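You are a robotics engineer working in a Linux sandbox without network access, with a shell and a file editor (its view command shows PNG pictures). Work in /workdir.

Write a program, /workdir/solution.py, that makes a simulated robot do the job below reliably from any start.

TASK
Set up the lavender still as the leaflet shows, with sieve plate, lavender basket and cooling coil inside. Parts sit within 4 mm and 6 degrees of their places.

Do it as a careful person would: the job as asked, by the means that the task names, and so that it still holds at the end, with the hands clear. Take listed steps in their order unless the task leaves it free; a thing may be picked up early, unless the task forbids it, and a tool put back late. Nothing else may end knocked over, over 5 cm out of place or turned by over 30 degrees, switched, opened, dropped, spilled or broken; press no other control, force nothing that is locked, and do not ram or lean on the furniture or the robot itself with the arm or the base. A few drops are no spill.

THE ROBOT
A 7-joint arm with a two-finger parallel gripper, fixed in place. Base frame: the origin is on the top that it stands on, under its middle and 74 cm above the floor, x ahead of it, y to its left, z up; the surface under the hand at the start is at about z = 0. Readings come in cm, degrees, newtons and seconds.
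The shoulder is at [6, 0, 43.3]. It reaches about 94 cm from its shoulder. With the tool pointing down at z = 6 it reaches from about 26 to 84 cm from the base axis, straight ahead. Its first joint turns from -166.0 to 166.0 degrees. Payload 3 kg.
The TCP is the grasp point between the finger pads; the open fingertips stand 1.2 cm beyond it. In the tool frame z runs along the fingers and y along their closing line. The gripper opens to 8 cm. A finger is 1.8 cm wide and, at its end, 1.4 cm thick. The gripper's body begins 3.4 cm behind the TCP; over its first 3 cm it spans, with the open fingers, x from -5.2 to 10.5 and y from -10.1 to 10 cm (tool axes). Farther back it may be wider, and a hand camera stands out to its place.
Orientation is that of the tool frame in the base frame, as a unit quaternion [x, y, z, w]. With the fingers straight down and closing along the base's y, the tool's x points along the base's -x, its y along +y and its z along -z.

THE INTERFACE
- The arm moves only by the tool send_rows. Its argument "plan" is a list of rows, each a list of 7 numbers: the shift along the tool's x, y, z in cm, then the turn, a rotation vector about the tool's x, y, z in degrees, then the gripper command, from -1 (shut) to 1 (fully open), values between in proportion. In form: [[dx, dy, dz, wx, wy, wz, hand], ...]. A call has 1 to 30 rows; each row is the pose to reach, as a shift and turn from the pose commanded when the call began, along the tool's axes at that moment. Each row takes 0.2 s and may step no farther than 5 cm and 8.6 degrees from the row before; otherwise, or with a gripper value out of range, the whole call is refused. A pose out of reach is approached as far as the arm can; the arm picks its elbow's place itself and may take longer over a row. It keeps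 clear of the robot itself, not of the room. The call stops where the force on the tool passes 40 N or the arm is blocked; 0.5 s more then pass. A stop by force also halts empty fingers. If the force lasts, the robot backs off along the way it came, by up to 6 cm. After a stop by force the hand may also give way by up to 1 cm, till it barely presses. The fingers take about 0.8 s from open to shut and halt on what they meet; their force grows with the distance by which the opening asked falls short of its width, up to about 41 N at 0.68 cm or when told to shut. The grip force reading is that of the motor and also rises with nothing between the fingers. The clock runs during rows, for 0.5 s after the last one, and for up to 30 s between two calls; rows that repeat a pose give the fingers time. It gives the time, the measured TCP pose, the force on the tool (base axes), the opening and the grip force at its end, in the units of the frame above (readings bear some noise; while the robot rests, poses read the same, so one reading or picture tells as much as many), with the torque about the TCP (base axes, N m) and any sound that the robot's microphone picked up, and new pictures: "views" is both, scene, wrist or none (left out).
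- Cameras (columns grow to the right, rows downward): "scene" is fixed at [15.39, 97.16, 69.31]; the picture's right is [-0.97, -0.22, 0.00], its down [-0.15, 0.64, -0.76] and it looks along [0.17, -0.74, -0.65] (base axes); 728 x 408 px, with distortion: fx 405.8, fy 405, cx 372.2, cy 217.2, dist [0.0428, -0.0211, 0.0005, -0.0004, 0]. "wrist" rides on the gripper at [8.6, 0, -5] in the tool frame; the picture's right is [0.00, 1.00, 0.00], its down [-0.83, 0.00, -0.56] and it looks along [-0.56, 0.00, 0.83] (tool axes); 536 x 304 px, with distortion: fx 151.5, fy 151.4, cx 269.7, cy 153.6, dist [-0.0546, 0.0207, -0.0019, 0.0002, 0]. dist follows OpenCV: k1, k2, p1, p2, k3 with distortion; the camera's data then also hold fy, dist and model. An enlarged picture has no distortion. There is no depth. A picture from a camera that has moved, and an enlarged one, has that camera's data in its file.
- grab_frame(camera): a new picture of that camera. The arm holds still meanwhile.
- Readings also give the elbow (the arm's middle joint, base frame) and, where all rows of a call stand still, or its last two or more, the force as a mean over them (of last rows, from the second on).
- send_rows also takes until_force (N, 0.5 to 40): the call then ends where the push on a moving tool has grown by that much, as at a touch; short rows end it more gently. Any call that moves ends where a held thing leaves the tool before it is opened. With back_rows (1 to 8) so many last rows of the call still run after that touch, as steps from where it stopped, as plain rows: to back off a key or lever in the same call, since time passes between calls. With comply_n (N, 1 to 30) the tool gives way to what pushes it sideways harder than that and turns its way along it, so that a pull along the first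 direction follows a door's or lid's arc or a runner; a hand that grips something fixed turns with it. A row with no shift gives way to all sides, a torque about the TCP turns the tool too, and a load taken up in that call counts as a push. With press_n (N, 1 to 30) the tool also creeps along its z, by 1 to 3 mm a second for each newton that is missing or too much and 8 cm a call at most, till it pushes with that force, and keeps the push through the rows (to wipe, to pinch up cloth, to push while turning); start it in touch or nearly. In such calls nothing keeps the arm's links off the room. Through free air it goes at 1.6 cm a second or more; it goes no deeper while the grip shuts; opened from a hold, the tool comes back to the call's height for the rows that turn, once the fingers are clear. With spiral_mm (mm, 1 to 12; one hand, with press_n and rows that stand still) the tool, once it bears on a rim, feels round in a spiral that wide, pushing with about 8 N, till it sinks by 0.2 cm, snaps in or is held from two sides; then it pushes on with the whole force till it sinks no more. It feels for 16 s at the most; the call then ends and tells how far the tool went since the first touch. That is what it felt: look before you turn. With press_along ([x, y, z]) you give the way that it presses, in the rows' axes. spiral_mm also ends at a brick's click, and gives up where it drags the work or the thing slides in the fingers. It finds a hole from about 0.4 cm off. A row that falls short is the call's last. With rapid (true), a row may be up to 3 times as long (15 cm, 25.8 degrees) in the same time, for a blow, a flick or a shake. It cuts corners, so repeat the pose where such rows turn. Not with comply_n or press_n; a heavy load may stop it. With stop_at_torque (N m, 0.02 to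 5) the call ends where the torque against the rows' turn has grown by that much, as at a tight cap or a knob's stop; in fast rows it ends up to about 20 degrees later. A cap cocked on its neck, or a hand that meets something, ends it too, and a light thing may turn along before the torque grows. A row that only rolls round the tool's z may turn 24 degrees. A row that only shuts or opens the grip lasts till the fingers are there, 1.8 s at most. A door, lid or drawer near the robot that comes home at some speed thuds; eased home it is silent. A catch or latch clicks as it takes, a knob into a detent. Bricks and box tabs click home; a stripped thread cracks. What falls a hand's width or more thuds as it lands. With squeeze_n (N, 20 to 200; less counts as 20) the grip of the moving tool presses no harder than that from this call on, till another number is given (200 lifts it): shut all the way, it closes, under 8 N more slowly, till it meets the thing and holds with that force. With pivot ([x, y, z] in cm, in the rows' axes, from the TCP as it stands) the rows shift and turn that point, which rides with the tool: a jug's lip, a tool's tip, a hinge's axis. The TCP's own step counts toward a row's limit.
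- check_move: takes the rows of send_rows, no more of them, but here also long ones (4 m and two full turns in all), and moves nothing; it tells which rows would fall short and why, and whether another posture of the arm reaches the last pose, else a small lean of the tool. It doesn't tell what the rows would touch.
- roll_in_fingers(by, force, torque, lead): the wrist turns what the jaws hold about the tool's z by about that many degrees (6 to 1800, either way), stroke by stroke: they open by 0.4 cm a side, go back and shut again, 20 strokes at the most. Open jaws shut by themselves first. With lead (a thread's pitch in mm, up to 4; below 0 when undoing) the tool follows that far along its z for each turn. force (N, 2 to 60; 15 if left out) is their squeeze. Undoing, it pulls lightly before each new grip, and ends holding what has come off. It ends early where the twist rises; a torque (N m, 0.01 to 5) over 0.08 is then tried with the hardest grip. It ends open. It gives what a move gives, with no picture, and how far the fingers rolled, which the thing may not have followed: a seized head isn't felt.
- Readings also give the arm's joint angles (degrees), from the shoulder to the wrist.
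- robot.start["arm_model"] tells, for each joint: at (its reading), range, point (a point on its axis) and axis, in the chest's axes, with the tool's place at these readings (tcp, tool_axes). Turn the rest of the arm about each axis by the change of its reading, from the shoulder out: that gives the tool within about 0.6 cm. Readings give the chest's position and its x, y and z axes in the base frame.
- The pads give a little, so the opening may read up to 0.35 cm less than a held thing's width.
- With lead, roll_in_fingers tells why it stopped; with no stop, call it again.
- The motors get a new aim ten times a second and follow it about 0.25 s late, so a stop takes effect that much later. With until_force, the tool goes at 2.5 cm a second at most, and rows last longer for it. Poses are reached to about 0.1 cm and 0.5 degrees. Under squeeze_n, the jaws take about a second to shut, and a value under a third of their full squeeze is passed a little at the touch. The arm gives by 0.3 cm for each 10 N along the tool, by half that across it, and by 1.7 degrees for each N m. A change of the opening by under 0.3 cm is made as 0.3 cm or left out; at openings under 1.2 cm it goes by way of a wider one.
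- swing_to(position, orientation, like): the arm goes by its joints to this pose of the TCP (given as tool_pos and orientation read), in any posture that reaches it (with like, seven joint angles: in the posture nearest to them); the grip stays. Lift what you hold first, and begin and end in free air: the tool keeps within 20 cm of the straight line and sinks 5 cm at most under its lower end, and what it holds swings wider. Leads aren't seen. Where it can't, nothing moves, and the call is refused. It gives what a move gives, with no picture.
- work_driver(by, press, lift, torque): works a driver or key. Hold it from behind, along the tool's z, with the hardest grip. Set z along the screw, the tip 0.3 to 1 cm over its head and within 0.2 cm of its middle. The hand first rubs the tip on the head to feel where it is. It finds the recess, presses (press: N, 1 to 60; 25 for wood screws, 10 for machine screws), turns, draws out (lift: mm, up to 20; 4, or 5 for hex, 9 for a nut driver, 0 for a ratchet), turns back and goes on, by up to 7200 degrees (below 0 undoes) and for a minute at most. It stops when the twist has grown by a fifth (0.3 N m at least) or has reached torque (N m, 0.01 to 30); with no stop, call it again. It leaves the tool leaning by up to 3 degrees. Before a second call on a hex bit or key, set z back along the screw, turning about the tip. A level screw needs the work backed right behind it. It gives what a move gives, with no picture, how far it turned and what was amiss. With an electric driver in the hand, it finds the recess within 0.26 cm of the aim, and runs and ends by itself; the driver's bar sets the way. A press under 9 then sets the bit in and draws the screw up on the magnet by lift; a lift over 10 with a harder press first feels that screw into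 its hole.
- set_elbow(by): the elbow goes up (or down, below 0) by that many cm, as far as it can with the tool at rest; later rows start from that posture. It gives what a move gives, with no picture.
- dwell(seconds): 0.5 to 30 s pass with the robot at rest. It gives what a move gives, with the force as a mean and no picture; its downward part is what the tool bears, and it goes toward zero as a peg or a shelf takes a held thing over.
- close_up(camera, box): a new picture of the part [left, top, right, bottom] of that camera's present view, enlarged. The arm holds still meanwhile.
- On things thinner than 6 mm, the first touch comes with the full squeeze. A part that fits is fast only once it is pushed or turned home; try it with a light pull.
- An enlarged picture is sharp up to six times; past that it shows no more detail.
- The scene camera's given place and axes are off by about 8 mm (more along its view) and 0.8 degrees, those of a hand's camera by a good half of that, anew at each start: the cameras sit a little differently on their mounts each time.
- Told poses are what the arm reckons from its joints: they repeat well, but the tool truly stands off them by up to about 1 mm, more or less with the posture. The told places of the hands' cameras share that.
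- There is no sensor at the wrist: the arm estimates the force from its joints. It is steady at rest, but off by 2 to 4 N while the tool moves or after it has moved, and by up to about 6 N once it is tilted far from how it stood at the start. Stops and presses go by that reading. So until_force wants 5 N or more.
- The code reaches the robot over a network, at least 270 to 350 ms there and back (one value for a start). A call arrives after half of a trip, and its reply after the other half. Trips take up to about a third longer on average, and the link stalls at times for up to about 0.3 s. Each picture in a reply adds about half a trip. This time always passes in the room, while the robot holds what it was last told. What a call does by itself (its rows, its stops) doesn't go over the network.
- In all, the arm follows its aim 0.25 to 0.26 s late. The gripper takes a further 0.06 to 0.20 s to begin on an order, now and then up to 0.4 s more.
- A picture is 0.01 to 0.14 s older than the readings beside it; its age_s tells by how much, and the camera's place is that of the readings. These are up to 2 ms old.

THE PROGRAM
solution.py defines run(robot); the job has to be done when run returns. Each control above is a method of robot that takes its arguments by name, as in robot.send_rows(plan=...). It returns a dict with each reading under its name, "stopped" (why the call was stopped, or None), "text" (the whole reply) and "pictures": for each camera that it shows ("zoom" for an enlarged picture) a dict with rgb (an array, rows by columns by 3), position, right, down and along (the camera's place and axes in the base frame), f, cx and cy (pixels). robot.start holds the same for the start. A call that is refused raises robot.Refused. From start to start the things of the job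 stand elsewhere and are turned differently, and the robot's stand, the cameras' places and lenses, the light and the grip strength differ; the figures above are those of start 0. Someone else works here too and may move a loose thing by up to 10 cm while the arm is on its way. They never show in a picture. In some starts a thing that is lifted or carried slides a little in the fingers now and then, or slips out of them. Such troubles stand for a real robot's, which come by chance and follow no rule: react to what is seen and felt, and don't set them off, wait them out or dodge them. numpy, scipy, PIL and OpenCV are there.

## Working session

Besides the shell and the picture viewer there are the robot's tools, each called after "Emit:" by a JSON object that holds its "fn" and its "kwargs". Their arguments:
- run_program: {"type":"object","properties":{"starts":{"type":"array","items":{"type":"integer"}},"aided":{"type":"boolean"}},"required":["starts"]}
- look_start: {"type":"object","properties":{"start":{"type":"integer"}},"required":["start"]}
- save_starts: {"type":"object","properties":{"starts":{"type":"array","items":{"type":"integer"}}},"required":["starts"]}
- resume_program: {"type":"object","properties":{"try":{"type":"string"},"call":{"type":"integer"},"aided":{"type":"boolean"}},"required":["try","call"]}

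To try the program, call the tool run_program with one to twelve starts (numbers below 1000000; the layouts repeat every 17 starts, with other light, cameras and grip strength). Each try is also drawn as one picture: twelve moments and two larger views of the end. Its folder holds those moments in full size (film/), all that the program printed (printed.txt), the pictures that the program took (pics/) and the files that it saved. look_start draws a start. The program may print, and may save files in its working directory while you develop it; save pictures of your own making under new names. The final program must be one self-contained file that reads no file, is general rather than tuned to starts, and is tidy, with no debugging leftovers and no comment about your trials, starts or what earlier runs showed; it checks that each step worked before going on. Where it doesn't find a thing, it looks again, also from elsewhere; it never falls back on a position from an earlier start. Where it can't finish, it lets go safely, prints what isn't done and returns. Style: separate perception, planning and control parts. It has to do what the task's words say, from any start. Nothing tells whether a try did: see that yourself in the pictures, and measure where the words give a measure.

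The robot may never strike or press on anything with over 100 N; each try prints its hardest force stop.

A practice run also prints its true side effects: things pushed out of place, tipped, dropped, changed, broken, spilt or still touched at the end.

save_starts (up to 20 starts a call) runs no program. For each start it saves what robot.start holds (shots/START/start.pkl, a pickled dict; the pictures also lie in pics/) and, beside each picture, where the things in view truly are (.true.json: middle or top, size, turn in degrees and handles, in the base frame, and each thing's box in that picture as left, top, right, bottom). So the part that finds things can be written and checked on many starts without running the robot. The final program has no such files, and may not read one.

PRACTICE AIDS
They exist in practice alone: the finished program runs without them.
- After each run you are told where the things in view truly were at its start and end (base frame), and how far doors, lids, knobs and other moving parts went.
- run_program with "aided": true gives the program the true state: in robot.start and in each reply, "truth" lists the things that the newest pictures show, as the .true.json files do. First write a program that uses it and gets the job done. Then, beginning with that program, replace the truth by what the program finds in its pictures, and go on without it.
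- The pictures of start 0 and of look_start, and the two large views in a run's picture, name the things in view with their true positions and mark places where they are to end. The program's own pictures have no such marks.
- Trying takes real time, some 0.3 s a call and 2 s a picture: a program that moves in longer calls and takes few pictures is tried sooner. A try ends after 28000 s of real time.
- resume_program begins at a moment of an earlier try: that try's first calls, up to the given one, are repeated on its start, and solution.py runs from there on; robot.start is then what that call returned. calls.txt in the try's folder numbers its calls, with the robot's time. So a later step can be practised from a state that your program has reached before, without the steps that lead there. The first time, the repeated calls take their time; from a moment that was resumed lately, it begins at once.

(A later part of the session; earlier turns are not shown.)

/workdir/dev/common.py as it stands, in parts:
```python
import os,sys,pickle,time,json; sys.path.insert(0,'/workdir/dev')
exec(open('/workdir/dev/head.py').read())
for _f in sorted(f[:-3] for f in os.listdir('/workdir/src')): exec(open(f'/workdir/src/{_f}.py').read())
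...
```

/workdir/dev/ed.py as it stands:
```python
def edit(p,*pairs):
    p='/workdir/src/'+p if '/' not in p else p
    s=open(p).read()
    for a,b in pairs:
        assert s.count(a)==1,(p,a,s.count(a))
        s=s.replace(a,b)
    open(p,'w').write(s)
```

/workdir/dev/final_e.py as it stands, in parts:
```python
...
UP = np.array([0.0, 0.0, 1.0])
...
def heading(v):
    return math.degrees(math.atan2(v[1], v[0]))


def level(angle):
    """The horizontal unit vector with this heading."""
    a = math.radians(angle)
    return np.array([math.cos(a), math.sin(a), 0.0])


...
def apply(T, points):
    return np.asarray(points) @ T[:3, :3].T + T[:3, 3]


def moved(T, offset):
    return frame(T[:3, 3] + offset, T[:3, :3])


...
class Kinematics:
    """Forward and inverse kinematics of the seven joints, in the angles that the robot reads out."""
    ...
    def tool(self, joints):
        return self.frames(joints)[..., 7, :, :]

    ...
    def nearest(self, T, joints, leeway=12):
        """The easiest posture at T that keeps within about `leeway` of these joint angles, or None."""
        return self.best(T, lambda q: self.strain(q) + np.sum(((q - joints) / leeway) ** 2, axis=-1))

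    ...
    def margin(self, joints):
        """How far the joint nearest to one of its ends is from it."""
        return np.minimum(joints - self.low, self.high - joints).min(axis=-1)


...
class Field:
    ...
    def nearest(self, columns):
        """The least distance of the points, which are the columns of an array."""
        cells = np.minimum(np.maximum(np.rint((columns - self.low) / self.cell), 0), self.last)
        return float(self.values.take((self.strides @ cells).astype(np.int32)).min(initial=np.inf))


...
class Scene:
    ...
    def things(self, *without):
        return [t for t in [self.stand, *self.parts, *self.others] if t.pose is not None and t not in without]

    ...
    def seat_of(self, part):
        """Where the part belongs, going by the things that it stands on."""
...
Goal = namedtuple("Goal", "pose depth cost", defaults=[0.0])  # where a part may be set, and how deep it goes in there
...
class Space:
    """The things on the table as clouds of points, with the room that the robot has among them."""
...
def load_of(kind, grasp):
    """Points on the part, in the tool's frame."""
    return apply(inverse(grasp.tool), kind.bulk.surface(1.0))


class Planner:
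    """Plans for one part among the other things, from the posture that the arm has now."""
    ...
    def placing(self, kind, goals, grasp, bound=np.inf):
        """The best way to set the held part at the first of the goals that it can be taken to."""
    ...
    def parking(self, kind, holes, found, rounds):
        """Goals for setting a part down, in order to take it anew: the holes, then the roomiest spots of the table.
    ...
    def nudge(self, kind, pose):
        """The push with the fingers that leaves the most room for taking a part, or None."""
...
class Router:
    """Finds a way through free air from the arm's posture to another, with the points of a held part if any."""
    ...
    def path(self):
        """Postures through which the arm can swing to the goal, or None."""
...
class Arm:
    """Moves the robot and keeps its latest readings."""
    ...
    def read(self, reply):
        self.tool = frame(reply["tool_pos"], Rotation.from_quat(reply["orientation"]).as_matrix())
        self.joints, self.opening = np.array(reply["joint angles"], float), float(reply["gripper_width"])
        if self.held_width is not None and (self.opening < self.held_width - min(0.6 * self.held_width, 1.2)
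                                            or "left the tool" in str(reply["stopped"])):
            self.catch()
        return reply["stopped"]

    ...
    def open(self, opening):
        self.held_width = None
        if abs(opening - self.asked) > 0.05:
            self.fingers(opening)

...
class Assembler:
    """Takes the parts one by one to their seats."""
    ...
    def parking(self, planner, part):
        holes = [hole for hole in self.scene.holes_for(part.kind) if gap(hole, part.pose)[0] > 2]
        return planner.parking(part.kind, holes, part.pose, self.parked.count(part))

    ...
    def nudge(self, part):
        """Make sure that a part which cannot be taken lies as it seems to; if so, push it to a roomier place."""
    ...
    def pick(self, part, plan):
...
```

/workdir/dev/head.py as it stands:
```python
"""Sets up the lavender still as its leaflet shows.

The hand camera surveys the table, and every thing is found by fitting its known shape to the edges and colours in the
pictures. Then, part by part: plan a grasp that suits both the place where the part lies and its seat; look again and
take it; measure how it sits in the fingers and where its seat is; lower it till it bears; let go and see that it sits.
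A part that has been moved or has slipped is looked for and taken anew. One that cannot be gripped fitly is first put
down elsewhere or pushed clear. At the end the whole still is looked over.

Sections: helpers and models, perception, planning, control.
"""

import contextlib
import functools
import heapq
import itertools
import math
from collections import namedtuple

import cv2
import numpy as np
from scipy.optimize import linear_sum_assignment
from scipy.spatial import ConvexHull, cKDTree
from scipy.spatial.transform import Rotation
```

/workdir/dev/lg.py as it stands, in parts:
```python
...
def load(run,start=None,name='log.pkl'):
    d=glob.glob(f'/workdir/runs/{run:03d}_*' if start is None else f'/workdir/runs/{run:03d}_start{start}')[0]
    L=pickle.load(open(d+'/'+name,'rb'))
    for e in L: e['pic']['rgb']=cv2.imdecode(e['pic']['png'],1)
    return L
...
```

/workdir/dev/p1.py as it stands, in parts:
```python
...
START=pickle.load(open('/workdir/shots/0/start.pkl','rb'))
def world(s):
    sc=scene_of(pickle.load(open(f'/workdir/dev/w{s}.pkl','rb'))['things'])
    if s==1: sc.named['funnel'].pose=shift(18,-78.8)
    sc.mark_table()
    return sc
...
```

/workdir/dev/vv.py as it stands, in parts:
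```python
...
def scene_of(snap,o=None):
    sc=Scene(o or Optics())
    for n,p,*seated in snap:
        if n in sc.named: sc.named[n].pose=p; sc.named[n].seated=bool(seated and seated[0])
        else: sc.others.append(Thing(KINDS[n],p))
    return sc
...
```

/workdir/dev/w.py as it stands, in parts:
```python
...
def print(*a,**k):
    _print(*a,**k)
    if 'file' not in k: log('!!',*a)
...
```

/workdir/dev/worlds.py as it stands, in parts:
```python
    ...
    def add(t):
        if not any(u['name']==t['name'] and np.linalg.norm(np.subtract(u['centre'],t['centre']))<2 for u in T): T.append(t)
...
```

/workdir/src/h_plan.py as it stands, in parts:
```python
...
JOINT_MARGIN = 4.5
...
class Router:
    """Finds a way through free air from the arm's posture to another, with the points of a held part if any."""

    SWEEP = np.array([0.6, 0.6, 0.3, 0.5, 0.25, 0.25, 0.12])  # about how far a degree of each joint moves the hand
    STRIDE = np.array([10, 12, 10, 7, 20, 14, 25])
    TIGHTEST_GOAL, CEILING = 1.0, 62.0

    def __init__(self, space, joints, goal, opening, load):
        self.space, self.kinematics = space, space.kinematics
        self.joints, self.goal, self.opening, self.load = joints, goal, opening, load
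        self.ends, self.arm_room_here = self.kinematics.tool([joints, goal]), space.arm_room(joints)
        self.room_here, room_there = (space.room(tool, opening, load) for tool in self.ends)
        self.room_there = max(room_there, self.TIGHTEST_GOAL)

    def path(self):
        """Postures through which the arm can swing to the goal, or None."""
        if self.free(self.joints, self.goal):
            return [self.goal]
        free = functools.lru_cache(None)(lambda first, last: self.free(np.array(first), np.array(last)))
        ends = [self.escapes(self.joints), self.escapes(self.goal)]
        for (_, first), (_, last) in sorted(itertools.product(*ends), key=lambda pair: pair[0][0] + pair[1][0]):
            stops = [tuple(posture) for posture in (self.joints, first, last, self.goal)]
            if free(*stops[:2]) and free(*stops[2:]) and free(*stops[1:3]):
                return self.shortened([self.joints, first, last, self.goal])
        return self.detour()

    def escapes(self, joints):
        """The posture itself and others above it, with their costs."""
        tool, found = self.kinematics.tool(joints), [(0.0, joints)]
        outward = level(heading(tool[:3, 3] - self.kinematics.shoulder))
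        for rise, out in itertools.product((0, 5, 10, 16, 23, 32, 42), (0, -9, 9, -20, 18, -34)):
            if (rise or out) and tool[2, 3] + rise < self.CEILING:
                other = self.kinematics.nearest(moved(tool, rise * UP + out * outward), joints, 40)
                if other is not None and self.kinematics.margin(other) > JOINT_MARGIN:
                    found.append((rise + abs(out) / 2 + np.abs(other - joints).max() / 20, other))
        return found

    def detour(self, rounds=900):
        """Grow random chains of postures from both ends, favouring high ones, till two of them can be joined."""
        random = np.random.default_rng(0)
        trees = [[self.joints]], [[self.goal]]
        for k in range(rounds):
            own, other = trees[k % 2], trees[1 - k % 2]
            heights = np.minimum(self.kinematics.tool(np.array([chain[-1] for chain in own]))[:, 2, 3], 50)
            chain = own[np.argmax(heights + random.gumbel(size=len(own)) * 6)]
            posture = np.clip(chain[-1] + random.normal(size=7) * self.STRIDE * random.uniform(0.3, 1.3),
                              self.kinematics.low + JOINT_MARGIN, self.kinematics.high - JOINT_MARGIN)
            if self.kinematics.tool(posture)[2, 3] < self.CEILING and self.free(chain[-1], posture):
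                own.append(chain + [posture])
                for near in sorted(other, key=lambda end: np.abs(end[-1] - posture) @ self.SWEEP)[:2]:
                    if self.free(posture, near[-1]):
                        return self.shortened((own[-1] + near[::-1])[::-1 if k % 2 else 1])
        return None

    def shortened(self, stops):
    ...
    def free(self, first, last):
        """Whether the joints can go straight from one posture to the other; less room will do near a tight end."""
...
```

```bash
cd /workdir/dev && cat > p9.py <<'E'
"""p9.py layout.. : record every carry of the whole job -> carries/L.pkl"""
from p1 import *
import os
K=Kinematics(START); os.makedirs('carries',exist_ok=True)
def job(s,sc):
    q=np.array(START['joint angles'],float); rec=[]
    class Sc:
        failed=[]
        def planner(s,*w): return Planner(K,sc.things(*w),sc.table,q)
    A=Assembler.__new__(Assembler); A.scene=sc; A.scout=Sc(); A.parked=[]
    for part in sc.parts:
        k=part.kind; seat=sc.seat_of(part)
        for step in range(5):
            plan=A.plan(part)
            if plan is None:
                push=A.scout.planner(part).nudge(k,part.pose)
                if not push: break
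                part.pose=push.outcome; continue
            q=K.nearest(moved(plan.pick.pose@plan.grasp.tool,plan.pick.route.loaded),plan.pick.joints)
            v=A.scout.planner(part).placing(k,[Goal(seat,k.depth)],plan.grasp); ok=v is not None
            if not ok: v=A.scout.planner(part).placing(k,A.parking(A.scout.planner(part),part),plan.grasp); A.parked.append(part)
            if v is None: break
            rec.append(dict(name=k.name,seat=ok,things=[(t.name,t.pose.copy(),t.seated) for t in sc.things(part)],start=q,goal=v.joints,width=plan.grasp.width,load=load_of(k,plan.grasp)))
            part.pose=v.pose; q=v.joints
            if ok: break
        part.pose=seat; part.seated=True
    pickle.dump(rec,open('carries/%d.pkl'%s,'wb')); print(s,len(rec),flush=True)
for s in map(int,sys.argv[1:]): job(s,world(s))
E
cat vv.py | head -40; export OMP_NUM_THREADS=1; (python3 p9.py 0 1 2 3 4 5 6 7 8 > /tmp/a.txt 2>&1 &  python3 p9.py 9 10 11 12 13 14 15 16 > /tmp/b.txt 2>&1; wait); cat /tmp/a.txt /tmp/b.txt
```

```text
from worlds import *
KINDS['wall']=WALL
def views_of(run,start=''):
    d=glob.glob(f'/workdir/runs/{run:03d}_start{start}*')[0]; return pickle.load(open(d+'/views.pkl','rb'))
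def view_of(e,o=None):
    if o is None: o=Optics(); o.mount,o.gain=e['mount'],e['gain']
    T=e['told']; pic=dict(rgb=cv2.imdecode(e['png'],1),right=T[:3,0],down=T[:3,1],along=T[:3,2],position=T[:3,3],f=e['f'],cx=e['centre'][0],cy=e['centre'][1])
    return View(pic,o,e['tool'],e['opening'])
def scene_of(snap,o=None):
    sc=Scene(o or Optics())
    for n,p,*seated in snap:
        if n in sc.named: sc.named[n].pose=p; sc.named[n].seated=bool(seated and seated[0])
        else: sc.others.append(Thing(KINDS[n],p))
    return sc
def draw(e,names,key='after',s=2):
    v=view_of(e); sc=scene_of(e[key]); outs=[]
    for t in sc.things():
        if any(n in t.name for n in names) and v.shows(t.middle,t.kind.body.reach):
            outs.append(Outline(v,v.camera,t.kind.body,t.pose,screens_before(v,t.middle,t.kind.body.reach,sc.search([v],t).screens)).match(2))
    return overlay(v,outs,s)
if __name__=='__main__':
    run,start=(sys.argv[1].split(':')+[''])[:2]; V={e['n']:e for e in views_of(int(run),start)}
    ns=[int(x) for x in sys.argv[3:]]; names=sys.argv[2].split(',')
    mont([draw(V[n],names) for n in ns],2 if len(ns)>1 else 1,'/workdir/v/a.png',1 if len(ns)<2 else 0.62,ns)
Still running in the background as job /tmp/bash_jobs.1000/385df72f2130 (pid 2452).
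```

```bash
cd /workdir/dev && cp -r ../src src_ctx16 && cat > p10.py <<'E'
"""p10.py : how high the recorded carries go: share of the first 45 cm with the load's bottom over 7 cm"""
from p1 import *
K=Kinematics(START); D={}; T0=time.time(); worst=0
for s in range(17):
    for r in pickle.load(open('carries/%d.pkl'%s,'rb')):
        sc=scene_of(r['things']); space=Space(K,sc.things()); t0=time.time()
        p=Router(space,r['start'],r['goal'],r['width'],r['load']).path(); worst=max(worst,time.time()-t0)
        if p is None: print('NONE',s,r['name']); continue
        Q=np.concatenate([np.linspace(a,b,40) for a,b in zip([r['start'],*p],p)]); T=K.tool(Q)
        d=np.append(0,np.linalg.norm(np.diff(T[:,:3,3],axis=0),axis=1)); c=np.cumsum(d)
        z=np.array([apply(t,r['load'])[:,2].min() for t in T]); w=d*(c<45)
        hops=sum(math.ceil(np.max(np.abs(b-a)/Arm.HOP)) for a,b in zip([r['start'],*p],p))
        D.setdefault(r['name'],[]).append((np.sum(w*(z>7))/45,np.sum(w*z)/w.sum(),np.sum(d*(z>7)),c[-1],len(p),hops))
print('%-16s high45 meanz highcm length legs hops'%'')
for n,v in D.items(): print('%-16s'%n,' '.join('%6.2f'%x for x in np.mean(v,axis=0)))
print('%-16s'%'all',' '.join('%6.2f'%x for x in np.mean(sum(D.values(),[]),axis=0)),'%.0fs worst %.1f'%(time.time()-T0,worst))
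E
OMP_NUM_THREADS=1 python3 p10.py
```

```text
                 high45 meanz highcm length legs hops
spirit burner      0.57   8.96  32.60  46.30   2.10   3.10
large ring         0.61  10.10  30.60  37.13   2.29   2.59
boiler             0.51   9.15  23.04  32.44   2.00   2.29
sieve plate        0.73  11.85  38.74  48.72   2.06   2.82
short column       0.85  15.16  48.96  55.32   2.00   3.24
lavender basket    0.82  15.24  45.36  52.20   1.65   2.65
onion dome         0.85  17.40  53.61  59.48   2.00   3.35
blue flask         0.71  12.64  69.11  88.44   2.65   4.83
funnel             0.81  15.58  53.41  57.73   2.33   4.22
small ring         0.73  13.80  41.84  46.44   2.29   3.65
tall cooler        0.71  10.54  42.42  53.62   2.06   3.00
cooling coil       0.76  17.38  36.84  39.06   1.81   2.90
swan neck          0.91  21.16  44.16  44.74   1.47   2.59
thermometer        0.80  16.08  61.00  68.69   1.71   3.59
all                0.74  13.90  44.77  52.77   2.04   3.24 29s worst 0.6
```

```bash
cd /workdir/dev && python3 - <<'E'
from ed import edit
s=open('/workdir/src/h_plan.py').read()
a=s.index('    def path(self):'); b=s.index('    def detour(self')
new='''    def path(self):
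        """Postures through which the arm can swing to the goal, or None."""
        if self.load is None and self.free(self.joints, self.goal):
            return [self.goal]
        return self.cheapest(np.array([self.joints, self.goal, *self.waypoints()])) or self.detour()

    def heights(self, tools):
        """How high the lowest point of the load is at these tool poses; without a load, the height of the TCP."""
        points = np.zeros((1, 3)) if self.load is None else self.load
        return (tools[..., 2, :3] @ points.T).min(axis=-1) + tools[..., 2, 3]

    def waypoints(self):
        """Free postures above and beside the straight way, no lower than the lower of its ends."""
        floor = self.heights(self.ends).min()
        for joints in np.linspace(self.joints, self.goal, 2 if self.load is None else 5):
            tool = self.kinematics.tool(joints)
            outward = level(heading(tool[:3, 3] - self.kinematics.shoulder))
            for rise, out in itertools.product((0, 3, 6, 10, 16, 23, 32, 42), (0, -9, 9, -20, 18, -34)):
                there = moved(tool, (floor + rise - self.heights(tool)) * UP + out * outward)
                if there[2, 3] < self.CEILING and (other := self.kinematics.nearest(there, joints, 40)) is not None:
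                    if self.kinematics.margin(other) > JOINT_MARGIN and self.free(other, other):
                        yield other

    def costs(self, stops):
        """For the swing between each two postures: its length, weighted by how far the load would fall."""
        tools = self.kinematics.tool(stops)
        places, heights = tools[:, :3, 3], self.heights(tools)
        lengths = np.linalg.norm(places[:, None] - places, axis=2) + np.abs(stops[:, None] - stops) @ self.SWEEP / 5
        on_the_way = np.linspace(heights[:, None], heights, 7)
        falls = 0.0 if self.load is None else np.clip(on_the_way - 3, 0, 12).mean(axis=0) / 2
        return lengths * (1 + falls) + self.STOP_COST

    def cheapest(self, stops):
        """The cheapest chain of free swings that leads from the first of these postures to the second, or None."""
        costs = self.costs(stops)
        queue, reached, to_go = [(0.0, 0.0, [0])], set(), dijkstra(costs, indices=1)
        while queue:
            _, spent, chain = heapq.heappop(queue)
            if chain[-1] not in reached and (len(chain) == 1 or self.free(*stops[chain[-2:]])):
                if chain[-1] == 1:
                    return list(stops[chain[1:]])
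                reached.add(chain[-1])
                for k, cost in enumerate(spent + costs[chain[-1]]):
                    heapq.heappush(queue, (cost + to_go[k], cost, chain + [k]))
        return None

'''
open('/workdir/src/h_plan.py','w').write(s[:a]+new+s[b:])
edit('h_plan.py',('    TIGHTEST_GOAL, CEILING = 1.0, 62.0\n','    TIGHTEST_GOAL, CEILING, STOP_COST = 1.0, 62.0, 12.0\n'))
edit('/workdir/dev/head.py',('from scipy.spatial import Convex','from scipy.sparse.csgraph import dijkstra\nfrom scipy.spatial import Convex'))
E
cat worlds.py | head -12; cd .. && ./build.sh && cd dev && OMP_NUM_THREADS=1 python3 p10.py
```

```text
from common import *
import glob
def rundir(s): return glob.glob(f'/workdir/runs/01[12]_start{s}')[0]
def survey(s):
    L=pickle.load(open(rundir(s)+'/log.pkl','rb'))
    for e in L: e['pic']['rgb']=cv2.imdecode(e['pic']['png'],1)
    return L
def truths(s):
    T=[]
    def add(t):
        if not any(u['name']==t['name'] and np.linalg.norm(np.subtract(u['centre'],t['centre']))<2 for u in T): T.append(t)
    for e in pickle.load(open(rundir(s)+'/log.pkl','rb')):
2669 solution.py
                 high45 meanz highcm length legs hops
spirit burner      0.38   6.93  21.63  41.28   2.65   3.00
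large ring         0.51   9.51  23.96  31.34   2.41   2.41
boiler             0.42   8.20  19.30  31.48   2.59   2.76
sieve plate        0.56  10.91  28.09  42.73   2.59   2.82
short column       0.29   6.10  29.34  61.19   3.71   4.35
lavender basket    0.47  10.36  31.51  54.74   2.65   3.76
onion dome         0.27   7.08  39.63  74.69   2.88   3.47
blue flask         0.54   9.76  45.79  75.36   3.17   5.00
funnel             0.63  11.70  35.68  47.85   3.11   4.61
small ring         0.62  12.93  30.65  35.82   2.59   3.82
tall cooler        0.51   9.29  29.19  49.05   2.94   3.35
cooling coil       0.69  18.30  31.63  34.04   1.86   2.67
swan neck          0.87  20.40  40.30  41.71   1.53   2.41
thermometer        0.74  15.07  55.96  67.91   2.06   4.00
all                0.54  11.21  33.20  49.51   2.63   3.48 111s worst 2.2
```

```bash
cd /workdir; ls; ls dev | head -80; wc -l src/*.py solution.py; cat dev/cfg.py; cat src/h_plan.py
```

```text
__pycache__
build.sh
dev
mont.py
pics
runs
shots
solution.py
src
start0
tab.py
v
a1.py
a2.py
a3.pkl
a3.py
a4.py
a5.py
a6.py
basket.py
bk.py
c1.pkl
c1.py
carries
cfg.py
common.py
d1.py
d2.pkl
d2.py
d3.py
e1.py
e2.py
e3.py
e4.py
e5.py
e6.py
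e7.py
e8.py
e9.py
ed.py
ex.py
f1.pkl
f1.py
f2.pkl
f2.py
f3.py
f4.py
fi.py
final_a.py
final_b.py
final_c.py
final_d.py
final_e.py
finds
fl.py
fp.pkl
fp.py
fp2.py
fpr.py
gl.py
gl2.py
h.txt
head.py
hv.py
ih.py
ih2.py
ih3.py
kk.py
leafviews.pkl
lg.py
lk.py
m0.py
mo.py
mos.py
mounts.pkl
mounts2.pkl
n1.py
n2.py
n3.py
n4.py
op.py
p1.py
p10.py
p2.py
p3.py
p4.py
p5.py
p6.py
p7.py
p8.py
p9.py
pc.py
   101 src/a_math.py
   107 src/b_kin.py
   210 src/c_shapes.py
   245 src/d_things.py
   225 src/e_fit.py
   393 src/f_find.py
   247 src/g_scene.py
   493 src/h_plan.py
   152 src/i_arm.py
   125 src/j_scout.py
   332 src/k_job.py
  2669 solution.py
  5299 total
# ======================================================================
# Planning: free space, grasps, ways in and out, and paths
# ======================================================================

TRAVEL_MARGIN, ARM_MARGIN = 2.0, 1.0
JOINT_MARGIN = 4.5
LEAST_ROOM = 0.12
# How much wider than the part the fingers may open, and the cost of each gap.
PICK_GAPS, RELEASE_GAPS = {2.0: 0.0, 1.0: 0.5, 0.65: 6.0}, {1.2: 0.0, 0.7: 0.6, 0.45: 2.2}
FULL_RESERVE = 1.8  # how far a part in a deep grip can slide down before it leaves the pads
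PUSH_GAP, LENS_ROOM = 0.7, 3.0
COSTLIEST, LYING_COST = 35.0, 12.0  # a part that is put down on its side has yet to be stood up
LOOKOUT_HEIGHT = 13.5  # the empty hand comes in above every loose part

Grasp = namedtuple("Grasp", "cost tool width")  # the tool's pose in the part's frame
Goal = namedtuple("Goal", "pose depth cost", defaults=[0.0])  # where a part may be set, and how deep it goes in there
# The tool's offsets at which it is past a seat's mouth, in free air with the part, and in free air without it.
Route = namedtuple("Route", "mouth loaded empty")
# The part's pose and its depth in the seat there; the way in and out, and the posture in which that way begins.
Visit = namedtuple("Visit", "cost pose depth route joints opening")
Plan = namedtuple("Plan", "cost grasp pick place")
# The hand where a push begins; its way; the offset and posture that it comes from; the part's pose after it.
Push = namedtuple("Push", "tool opening way above joints outcome")


PALM_FIELD, FINGER_FIELD = Field(PALM, 0.2), Field(Body(*fingers_at(0.0).shapes[:3]), 0.08)
HAND_CORNERS = np.concatenate([fingers_at(FULL_OPENING).corners, PALM.corners])


def hand_distance(tool, opening, columns):
    """How far the hand is from the nearest of the points, which are the columns of an array."""
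    back = inverse(tool).astype(np.float32)
    own = back[:3, :3] @ columns + back[:3, 3:]
    palm = PALM_FIELD.nearest(own)
    own[1] = np.abs(own[1]) - opening / 2
    return min(palm, FINGER_FIELD.nearest(own))


def columns_of(points):
    return np.ascontiguousarray(points.T, np.float32)


class Space:
    """The things on the table as clouds of points, with the room that the robot has among them."""

    PLINTH_POINTS = PLINTH.surface(1.2)
    PLINTH_COLUMNS = columns_of(PLINTH_POINTS[PLINTH_POINTS[:, 2] < 60])
    # Balls that cover the arm: the joint whose frame holds the ball, its place in that frame, its radius.
    BALLS = ((2, (4, 0, -12), 7.0), (3, (0, 0, 0), 8.5), (3, (-8, 0, 9), 7.0), (3, (-8, 0, 18), 7.0),
             (4, (0, 3, -15), 7.0), (4, (0, 7, -8), 6.0), (5, (0, 8, 0), 6.5), (5, (0, -1, 0), 7.0),
             (6, (0, 0, -4.5), 5.5), (6, (0, 0, 1), 5.5))

    def __init__(self, kinematics, things):
        self.kinematics, self.things = kinematics, things
        clouds = [apply(thing.pose, thing.kind.points) for thing in things]
        self.clouds = [columns_of(cloud) for cloud in clouds]
        self.lows = np.array([cloud.min(axis=0) for cloud in clouds]).reshape(-1, 3)
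        self.highs = np.array([cloud.max(axis=0) for cloud in clouds]).reshape(-1, 3)
        self.tree = cKDTree(np.concatenate(clouds + [self.PLINTH_POINTS]))

    def hand_room(self, tool, opening, limit=TRAVEL_MARGIN):
        """The room round the hand; the fingertips may come close to the table, and the robot shuns its plinth."""
        corners = apply(tool, HAND_CORNERS)
        low, high = corners.min(axis=0) - limit, corners.max(axis=0) + limit
        if low[2] + limit < 0.08:
            return 0.0
        room = min(limit, np.min(corners[:, 2] + np.where(HAND_CORNERS[:, 2] > -1, 0.9, -0.3)))
        for k in np.flatnonzero(np.all((self.lows < high) & (self.highs > low), axis=1)):
            room = min(room, hand_distance(tool, opening, self.clouds[k]))
            if room < 0:
                return room
        if low[0] < 16 and low[1] < 23 and high[1] > -14:
            room = min(room, hand_distance(tool, FULL_OPENING, self.PLINTH_COLUMNS) - 0.6)
        return room

    def load_room(self, tool, load, limit=TRAVEL_MARGIN):
        """The room round the points of a held part, which are given in the tool's frame."""
        points = apply(tool, load)
        return min(limit, points[:, 2].min(), self.tree.query(points, distance_upper_bound=limit)[0].min())

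    def clearance(self, points):
        """The room round some points, negative if they reach into a thing."""
        low, high = points.min(axis=0) - TRAVEL_MARGIN, points.max(axis=0) + TRAVEL_MARGIN
        near = [self.things[k] for k in np.flatnonzero(np.all((self.lows < high) & (self.highs > low), axis=1))]
        return min(TRAVEL_MARGIN, PLINTH.distance(points).min(),
                   *(thing.kind.bulk.distance(apply(inverse(thing.pose), points)).min() for thing in near))

    def arm_room(self, joints, limit=TRAVEL_MARGIN):
        frames = self.kinematics.frames(joints)
        centres = np.stack([frames[..., k, :3, :3] @ at + frames[..., k, :3, 3] for k, at, _ in self.BALLS], axis=-2)
        reach = np.minimum(self.tree.query(centres, distance_upper_bound=10 + limit)[0], centres[..., 2])
        return np.minimum((reach - [radius for _, _, radius in self.BALLS]).min(axis=-1), limit)

    def room(self, tool, opening, load, limit=TRAVEL_MARGIN):
        room = self.hand_room(tool, opening, limit)
        return room if load is None or room <= 0 else self.load_room(tool, load, room)


def wedges(kind, hold, tool):
    """Whether the closing fingers would meet a wider piece of the part beyond the stretch that they are to hold."""
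    faces = apply(tool, pad_faces(hold.width + 0.08))
    along = apply(inverse(hold.at), faces)[:, 2]
    return np.any((kind.bulk.distance(faces) < 0) & ((along < hold.low) | (along > hold.high)))


@functools.lru_cache(maxsize=None)
def grasps_of(kind, fallen=False):
    """The ways to hold a part, the handiest first. A thin piece of a fallen part may be taken with the fingertips."""
    found, own = [], columns_of(kind.points)
    tilts = [0] + [sign * t for t in (8, 15, 22, 30, 40, 50, 60, 75, 90, 110, 130, 150) for sign in (-1, 1)] + [180]
    for hold, tilt, back in itertools.product(kind.holds, tilts, (0.0, 0.4, 0.75, 0.95) if fallen else (0.0,)):
        cosine, sine = np.abs(level(tilt)[:2]) + 1e-9
        beyond = (PAD_AHEAD - back) * sine + PAD_ASIDE * cosine  # how far the pads reach past the middle of the piece
        if hold.blind[0] < tilt < hold.blind[1] or back and (back * hold.width > 1.5 or sine < 0.45 or beyond < 0.55):
            continue
        ahead, behind = (min(reach / cosine, PAD_ASIDE / sine) for reach in (PAD_AHEAD - back, PAD_BEHIND + back))
        length = hold.high - hold.low
        for reserve in (0.55, 0.72, *np.arange(0.95, 2.0, 0.25), *np.arange(2.4, length + 0.5, 0.8)):
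            overlap = min(reserve, length) - max(reserve - ahead - behind, 0)
            height = hold.high - reserve + ahead if abs(tilt) <= 90 else hold.low + reserve - ahead
            tool = hold.at @ tool_down((0, 0, height), 0, tilt) @ shift(z=-back)
            if (overlap > min(0.5, 0.9 * length) and hand_distance(tool, hold.width + 0.6, own) > 0.1
                    and not wedges(kind, hold, tool) and kind.bulk.distance(apply(tool, [LENS]))[0] > LENS_ROOM):
                above = np.clip((tool[2, 3] - kind.weight[2]) / 2, -1, 1)
                cost = (hold.cost + min(abs(tilt), 90) / 30 + 0.5 * (1 - above) + 2 * max(min(length, 1.5) - overlap, 0)
                        + 6 * max(FULL_RESERVE - reserve, 0) ** 2 + 6 * back ** 2)
                found.append(Grasp(cost, tool, hold.width))
    return sorted(found, key=lambda grasp: grasp.cost)


def load_of(kind, grasp):
    """Points on the part, in the tool's frame."""
    return apply(inverse(grasp.tool), kind.bulk.surface(1.0))


class Planner:
    """Plans for one part among the other things, from the posture that the arm has now."""

    def __init__(self, kinematics, things, table, joints, failed=()):
        self.kinematics, self.table, self.joints, self.failed = kinematics, table, np.asarray(joints), failed
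        self.space = Space(kinematics, things)

    def distance(self, joints):
        """A cost for the way from the present posture."""
        return np.abs((joints - self.joints) / (400, 300, 300, 300, 300, 300, 300)).sum(axis=-1)

    def effort(self, joints):
        return self.kinematics.strain(joints) + self.distance(joints)

    def transfer(self, kind, pose, depth, goals):
        """The best grasp with which the part can be taken from `depth` deep in a seat and set at one of the goals."""
        best, bound, patience = None, COSTLIEST + max([0] + [goal.cost for goal in goals]), np.inf
        for grasp in grasps_of(kind, lean_of(pose) > 20):
            patience -= 1
            if grasp.cost + 1.0 >= bound or patience < 0:
                break
            pick = self.visit(kind, pose, depth, grasp, min(bound - grasp.cost, COSTLIEST), picking=True)
            place = pick and self.placing(kind, goals, grasp, bound - grasp.cost - pick.cost)
            if place:
                best = Plan(grasp.cost + pick.cost + place.cost, grasp, pick, place)
                bound, patience = best.cost - 0.4, 4 * (pick.cost + place.cost) ** 1.5
        return best

    def placing(self, kind, goals, grasp, bound=np.inf):
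        """The best way to set the held part at the first of the goals that it can be taken to."""
        for goal in goals:
            allowed = min(bound - goal.cost, COSTLIEST)
            visit = allowed > 0 and self.visit(kind, goal.pose, goal.depth, grasp, allowed, picking=False)
            if visit:
                return visit._replace(cost=visit.cost + goal.cost)
        return None

    def regrasp_pays(self, kind, plan, goals):
        """Whether a far better grasp than the plan's would do at the goals, if the part stood free on the table."""
        return any(self.placing(kind, goals, grasp, plan.place.cost + 4) for grasp in grasps_of(kind)
                   if grasp.cost < plan.grasp.cost - 5 and apply(grasp.tool, HAND_CORNERS)[:, 2].min() > 0.1)

    def visit(self, kind, pose, depth, grasp, bound, picking):
        """The best way for the hand to take the part from a pose or to leave it there, if it costs under `bound`."""
        poses = kind.spins(pose)
        tools = np.array(poses) @ grasp.tool
        efforts = np.maximum(*(self.kinematics.least_costs(shift(z=rise) @ tools, self.effort)
                               for rise in (0, depth + 2)))
        gaps = PICK_GAPS if picking else RELEASE_GAPS
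        openings = [(cost, min(grasp.width + extra, FULL_OPENING)) for extra, cost in gaps.items()]
        queue = [(effort, k, None, None) for k, effort in enumerate(efforts) if tools[k, 2, 2] < 0.3
                 and not any(close(tools[k], other, 1, 12) for other in self.failed)]
        heapq.heapify(queue)
        best, tries = None, 0
        while queue and queue[0][0] < bound - 0.2 and tries < (3 if best else 9):
            _, k, cost, opening = heapq.heappop(queue)
            if cost is None:
                cost, opening = min((cost + self.crowding(self.space.hand_room(tools[k], opening, 1.2)), opening)
                                    for cost, opening in openings)
                heapq.heappush(queue, (efforts[k] + cost, k, cost, opening))
                continue
            tries += 1
            for extra, route in self.routes(kind, poses[k], grasp, depth, opening, LOOKOUT_HEIGHT * picking):
                effort, joints = self.postures_along(tools[k], route, picking)
                if cost + extra + effort < bound:
                    bound = cost + extra + effort
                    best = Visit(bound, poses[k], depth, route, joints, opening)
                if effort < efforts[k] + 0.7:
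                    break
        return best

    @staticmethod
    def crowding(room):
        return 3.0 * (1.2 - room) ** 2 if room >= LEAST_ROOM else np.inf

    def routes(self, kind, pose, grasp, depth, opening, height):
        """Ways out to free air, with their costs: up out of the seat or aside, then on upward or at a slant.

        The empty hand goes up to `height`, and a part that might swing down in the fingers gets room to hang."""
        tool, load = pose @ grasp.tool, load_of(kind, grasp)
        own, free = columns_of(apply(pose, kind.points)), TRAVEL_MARGIN + 0.2
        lever = abs(np.cross(apply(pose, kind.weight) - tool[:3, 3], UP) @ tool[:3, 1])
        hanging = np.linalg.norm(load, axis=1).max() + free if lever > 1.5 else 0.0
        outward = heading(tool[:3, 3] - self.kinematics.shoulder)
        aside = 3.5 * level(heading(np.cross(tool[:3, 1], UP)))
        least = min(0.7, self.space.clearance(apply(moved(tool, UP * (depth + 0.8)), load)) - 0.2)
        mouths = [(0.0, UP * (depth + 2.5))] + [(2.0, UP + side * aside) for side in (1, -1) if not depth]
        ways = [(0.0, UP), (0.5, unit(0.3 * UP - tool[:3, 2]))]
        ways += [(0.3 * slant + 0.15 + abs(off) / 200, unit(UP + slant * level(outward + off)))
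                 for off in (0, -25, 25, -50, 50) for slant in (0.5, 1.0, 1.7)]
        for (first, mouth), (then, way) in itertools.product(mouths, sorted(ways, key=lambda way: way[0])):
            to_mouth = np.linspace(0 * mouth, mouth, int(np.linalg.norm(mouth)) + 2)[1:]
            tightest, loaded = 1.2, None
            for offset in [*to_mouth, *np.outer(range(1, 20), way) + mouth]:
                there = moved(tool, offset)
                room, beside = self.space.hand_room(there, opening, free + 0.1), hand_distance(there, opening, own)
                tightest = min(tightest, room)
                if room < LEAST_ROOM or beside < 0.05:
                    break
                if offset[2] < depth + 0.8:
                    continue
                carried = self.space.load_room(there, load, free + 0.1)
                if carried < 0.7 and self.space.clearance(apply(there, load)) < least:
                    break
                if loaded is None and offset[2] >= mouth[2] and min(room, carried) > free and there[2, 3] > hanging:
< truncated lines 348-367 >
...maximum(own, hard[nearest]) + 0.2 * own + self.distance(joints) + self.ban(joints)

        joints = kinematics.best(outside, cost)
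        return cost(joints[None])[0], joints

    def ban(self, joints):
        """An infinite cost for the postures that the arm cannot swing to."""
        free = (self.kinematics.margin(joints) > JOINT_MARGIN) & (self.space.arm_room(joints) >= TRAVEL_MARGIN)
        return np.where(free, 0, np.inf)

    def overhang(self, spots):
        """How far each spot lies outside of what is known to be table."""
        return np.maximum(np.max(spots[:, :2] @ self.table[:, :2].T + self.table[:, 2], axis=1), 0)

    def roominess(self, spots):
        """For each spot of the table, how well the hand could work there."""
        beside = [np.minimum(self.space.tree.query(spots * (1, 1, 0) + UP * z)[0], most)
                  for z, most in ((1, 9), (8, 14), (17, 14))]
        awkward = np.maximum(np.abs(np.hypot(spots[:, 0], spots[:, 1]) - 50) - 13, 0) / 3
        return np.mean(beside, axis=0) - awkward - 2 * self.overhang(spots)

    def parking(self, kind, holes, found, rounds):
        """Goals for setting a part down, in order to take it anew: the holes, then the roomiest spots of the table.

        The more upright, the better; the more `rounds` it has been parked, the worse to leave it tilted as `found`."""
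        spots = np.array([level(a) * r for a in range(-100, 101, 3) for r in range(32, 69, 2)])
        spots, avoid = spots[self.overhang(spots) == 0], apply(found, kind.body.middle)
        merit = self.roominess(spots) - np.linalg.norm(spots - avoid, axis=1) / 30
        merit[np.linalg.norm(spots - avoid, axis=1) < 8] = -np.inf
        chosen = []
        for spot in spots[np.argsort(-merit)]:
            if len(chosen) < 2 and all(np.linalg.norm(spot - other) > 10 for other in chosen):
                chosen.append(spot)
        goals = [Goal(hole, HOLE_DEPTH) for hole in holes]
        if not kind.round:
            jutting = kind.points[np.hypot(*kind.points[:, :2].T) > 5]
            poses = [hole @ turn(z=a) for hole in holes for a in range(30, 360, 30)]
            goals += [Goal(pose, HOLE_DEPTH, 4.0) for pose in poses if self.space.clearance(apply(pose, jutting)) > 0.5]
        for tilt, spot in itertools.product(kind.downs, chosen):
            cost = LYING_COST * ((abs(tilt) - kind.downs[0]) / 90 + rounds * (abs(tilt) > max(lean_of(found) - 20, 0)))
            poses = [moved(turn(z=heading(spot) + 130 * rounds) @ pose, spot) for pose in kind.attitudes(tilt, 60)]
            goals += [Goal(pose, 0.0, cost) for pose in poses if self.space.clearance(apply(pose, kind.points)) > 1.0]
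        spins = range(0, 360, 30) if kind.dial else [0]
        return [goal._replace(pose=goal.pose @ turn(z=spin)) for goal in goals for spin in spins]

    def nudge(self, kind, pose):
        """The push with the fingers that leaves the most room for taking a part, or None."""
        points, weight = apply(pose, kind.points), apply(pose, kind.weight)
        flat = (points - weight) * (1, 1, 0)
        spread = np.sum(flat ** 2, axis=1).mean()
        grasps = grasps_of(kind, lean_of(pose) > 20)
        hands = [(spin @ grasp.tool, min(grasp.width + 1, FULL_OPENING)) for grasp in grasps
                 if grasp.cost < grasps[0].cost + 8 for spin in kind.spins(pose)]
        hands = [hand for hand in hands if hand[0][2, 2] < -0.5 and apply(hand[0], HAND_CORNERS)[:, 2].min() > 0.1]
        hands = hands[::len(hands) // 150 + 1]

        def motion(lever, way):
            share = spread / (spread + lever @ lever)
            spin = math.degrees(np.cross(lever, way)[2] * share / spread)
            return nudged(np.eye(4), (*way * share, 0, 0, spin), weight)

        def merit(lever, way):
            move = motion(lever, way)
            access = max([0.0] + [self.space.hand_room(move @ tool, opening) for tool, opening in hands])
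            return 3 * access + self.roominess(apply(move, [weight]))[0] - np.linalg.norm(way) / 10

        def tightest(lever, way):
            return min(self.space.clearance(apply(motion(lever, k / 6 * way), points[::3])) for k in range(1, 7))

        trials = [(np.zeros(3), level(a) * length) for a in range(0, 360, 15) for length in (3, 6, 9, 12)]
        trials += [(level(a + side) * (extent - inset), level(a) * length)
                   for a, side, length, inset in itertools.product(range(0, 360, 15), (90, -90), (2, 3.5), (1.2, 2.8))
                   if (extent := np.max(flat @ level(a + side))) > 4.5]
        least, now = min(0.5, self.space.clearance(points) - 0.15), merit(*np.zeros((2, 3)))
        rated = [(merit(lever, way), lever, way) for lever, way in trials if tightest(lever, way) > least]
        pushes = (self.pushing(columns_of(points), weight + lever, way, motion(lever, way) @ pose)
                  for rating, lever, way in sorted(rated, key=lambda entry: -entry[0]) if rating > now)
        return next(filter(None, pushes), None)

    def pushing(self, own, aim, way, outcome):
        """How the shut hand, or one finger of the open hand, can push a part's points along a way through `aim`."""
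        ahead, tilts, heights = unit(way), (0, -13, 13, -26, 26, -40, 40, -55, -68), (-0.5, 0.0, 0.5, 1.3, 2.1)
        stroke, behind = way + PUSH_GAP * ahead, aim + ahead * (np.min((own.T - aim) @ ahead) - 2.0)
        for side, tilt, height, yaw in itertools.product((0, 1, -1), tilts, heights, range(0, 360, 15)):
            opening = abs(side) * FULL_OPENING
            tool = tool_down(behind + UP * height, heading(way) + yaw, tilt) @ shift(y=side * (opening / 2 + 0.7))
            if hand_distance(tool, opening, own) < 0.2 or self.space.hand_room(moved(tool, ahead), opening) < -1.5:
                continue
            for _ in range(8):
                tool = moved(tool, ahead * min(hand_distance(tool, opening, own), 2.0))
            palm = PALM_FIELD.nearest(columns_of(apply(inverse(tool), own.T)))
            if hand_distance(tool, opening, own) > 0.1 or palm < 0.5:
                continue
            tool = moved(tool, -PUSH_GAP * ahead)
            if (self.roomy(tool, opening, stroke) and not any(close(tool, other, 1, 12) for other in self.failed)
                    and (above := self.way_down(tool, opening, stroke, own)) is not None):
                joints = self.kinematics.best(moved(tool, above), lambda joints: self.effort(joints) + self.ban(joints))
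                if joints is not None and self.ban(joints) == 0:
                    return Push(tool, opening, stroke, above, joints, outcome)
        return None

    def roomy(self, tool, opening, way):
        """Whether the hand has room all along a way."""
        return all(self.space.hand_room(moved(tool, share * way), opening) > 0.3 for share in np.linspace(0, 1, 16))

    def way_down(self, tool, opening, stroke, own):
        """An offset from which the hand can come down past the part's points to push, and leave again; or None."""
        end, back = moved(tool, stroke), -tool[:3, 2]
        for above in (rise * way for rise in (LOOKOUT_HEIGHT, 24) for way in (UP, back, unit(UP + back))):
            tools = [tool, end, moved(tool, above), moved(end, above)]
            descent = (moved(tool, share * above) for share in np.linspace(0, 0.5, 16))
            if (self.space.hand_room(tools[2], FULL_OPENING) >= TRAVEL_MARGIN
                    and self.space.hand_room(tools[3], FULL_OPENING) > 1
                    and all(hand_distance(there, opening, own) > 0.25 for there in descent)
                    and self.roomy(tool, opening, above) and self.roomy(end, opening, above)
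                    and self.kinematics.least_costs(tools, self.exposure).max() < 6):
                return above
        return None

    def exposure(self, joints):
        """The strain of postures, which is infinite where the arm would touch something."""
        tight = self.space.arm_room(np.nan_to_num(joints)) < ARM_MARGIN
        return self.kinematics.strain(joints) + np.where(tight, np.inf, 0)

    def lookout(self, point, distance, yaws):
        """The handiest posture from which the camera sees a point, facing one of these ways; or None."""
        tools = [tool_down((0, 0, 0), yaw, tilt) for yaw in yaws for tilt in (0, -15, 15, -30)]
        tools = [moved(tool, point - apply(tool, LENS + distance * CLEAR_SIGHT)) for tool in tools]
        efforts = self.kinematics.least_costs(tools, self.effort) + np.tile((0, 0.2, 0.2, 0.5), len(yaws))
        for k in np.argsort(efforts)[:np.sum(efforts < 8)]:
            if self.space.hand_room(tools[k], FULL_OPENING, 2.8) >= 2.8:
                joints = self.kinematics.best(tools[k], lambda joints: self.effort(joints) + self.ban(joints))
                if joints is not None and self.effort(joints) + self.ban(joints) < 9:
                    return joints
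        return None


class Router:
    """Finds a way through free air from the arm's posture to another, with the points of a held part if any."""

    SWEEP = np.array([0.6, 0.6, 0.3, 0.5, 0.25, 0.25, 0.12])  # about how far a degree of each joint moves the hand
    STRIDE = np.array([10, 12, 10, 7, 20, 14, 25])
    TIGHTEST_GOAL, CEILING, STOP_COST = 1.0, 62.0, 12.0

    def __init__(self, space, joints, goal, opening, load):
        self.space, self.kinematics = space, space.kinematics
        self.joints, self.goal, self.opening, self.load = joints, goal, opening, load
        self.ends, self.arm_room_here = self.kinematics.tool([joints, goal]), space.arm_room(joints)
        self.room_here, room_there = (space.room(tool, opening, load) for tool in self.ends)
        self.room_there = max(room_there, self.TIGHTEST_GOAL)

    def path(self):
        """Postures through which the arm can swing to the goal, or None."""
        if self.load is None and self.free(self.joints, self.goal):
            return [self.goal]
        return self.cheapest(np.array([self.joints, self.goal, *self.waypoints()])) or self.detour()

    def heights(self, tools):
        """How high the lowest point of the load is at these tool poses; without a load, the height of the TCP."""
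        points = np.zeros((1, 3)) if self.load is None else self.load
        return (tools[..., 2, :3] @ points.T).min(axis=-1) + tools[..., 2, 3]

    def waypoints(self):
        """Free postures above and beside the straight way, no lower than the lower of its ends."""
        floor = self.heights(self.ends).min()
        for joints in np.linspace(self.joints, self.goal, 2 if self.load is None else 5):
            tool = self.kinematics.tool(joints)
            outward = level(heading(tool[:3, 3] - self.kinematics.shoulder))
            for rise, out in itertools.product((0, 3, 6, 10, 16, 23, 32, 42), (0, -9, 9, -20, 18, -34)):
                there = moved(tool, (floor + rise - self.heights(tool)) * UP + out * outward)
                if there[2, 3] < self.CEILING and (other := self.kinematics.nearest(there, joints, 40)) is not None:
                    if self.kinematics.margin(other) > JOINT_MARGIN and self.free(other, other):
                        yield other

    def costs(self, stops):
        """For the swing between each two postures: its length, weighted by how far the load would fall."""
        tools = self.kinematics.tool(stops)
        places, heights = tools[:, :3, 3], self.heights(tools)
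        lengths = np.linalg.norm(places[:, None] - places, axis=2) + np.abs(stops[:, None] - stops) @ self.SWEEP / 5
        on_the_way = np.linspace(heights[:, None], heights, 7)
        falls = 0.0 if self.load is None else np.clip(on_the_way - 3, 0, 12).mean(axis=0) / 2
        return lengths * (1 + falls) + self.STOP_COST

    def cheapest(self, stops):
        """The cheapest chain of free swings that leads from the first of these postures to the second, or None."""
        costs = self.costs(stops)
        queue, reached, to_go = [(0.0, 0.0, [0])], set(), dijkstra(costs, indices=1)
        while queue:
            _, spent, chain = heapq.heappop(queue)
            if chain[-1] not in reached and (len(chain) == 1 or self.free(*stops[chain[-2:]])):
                if chain[-1] == 1:
                    return list(stops[chain[1:]])
                reached.add(chain[-1])
                for k, cost in enumerate(spent + costs[chain[-1]]):
                    heapq.heappush(queue, (cost + to_go[k], cost, chain + [k]))
        return None

    def detour(self, rounds=900):
        """Grow random chains of postures from both ends, favouring high ones, till two of them can be joined."""
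        random = np.random.default_rng(0)
        trees = [[self.joints]], [[self.goal]]
        for k in range(rounds):
            own, other = trees[k % 2], trees[1 - k % 2]
            heights = np.minimum(self.kinematics.tool(np.array([chain[-1] for chain in own]))[:, 2, 3], 50)
            chain = own[np.argmax(heights + random.gumbel(size=len(own)) * 6)]
            posture = np.clip(chain[-1] + random.normal(size=7) * self.STRIDE * random.uniform(0.3, 1.3),
                              self.kinematics.low + JOINT_MARGIN, self.kinematics.high - JOINT_MARGIN)
            if self.kinematics.tool(posture)[2, 3] < self.CEILING and self.free(chain[-1], posture):
                own.append(chain + [posture])
                for near in sorted(other, key=lambda end: np.abs(end[-1] - posture) @ self.SWEEP)[:2]:
                    if self.free(posture, near[-1]):
                        return self.shortened((own[-1] + near[::-1])[::-1 if k % 2 else 1])
        return None

    def shortened(self, stops):
        """The stops after the first, without those that can be skipped."""
        if len(stops) == 1:
            return []
        k = next(k for k in range(len(stops) - 1, 0, -1) if k == 1 or self.free(stops[0], stops[k]))
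        return [stops[k]] * bool(np.any(stops[k] != stops[0])) + self.shortened(stops[k:])

    def free(self, first, last):
        """Whether the joints can go straight from one posture to the other; less room will do near a tight end."""
        count = int(np.abs(last - first) @ self.SWEEP / 1.2) + 2
        joints = np.linspace(first, last, count)
        tools = self.kinematics.tool(joints)
        gone, to_go = (np.linalg.norm(tools[:, :3, 3] - end[:3, 3], axis=1) for end in self.ends)
        needed = np.minimum(self.room_here + gone / 8, self.room_there + to_go / 8)
        needed = np.minimum(needed - 0.2, TRAVEL_MARGIN) - 0.01
        arm_needs = np.minimum(ARM_MARGIN, self.arm_room_here - 0.2 + gone / 16)
        order = sorted(range(count), key=lambda k: (k % 8 > 0, k % 2))
        return bool(np.all(tools[:, 2, 2] < 0.4)
                    and all(self.space.room(tools[k], self.opening, self.load) >= needed[k] for k in order)
                    and np.all(self.space.arm_room(joints) >= arm_needs))
```

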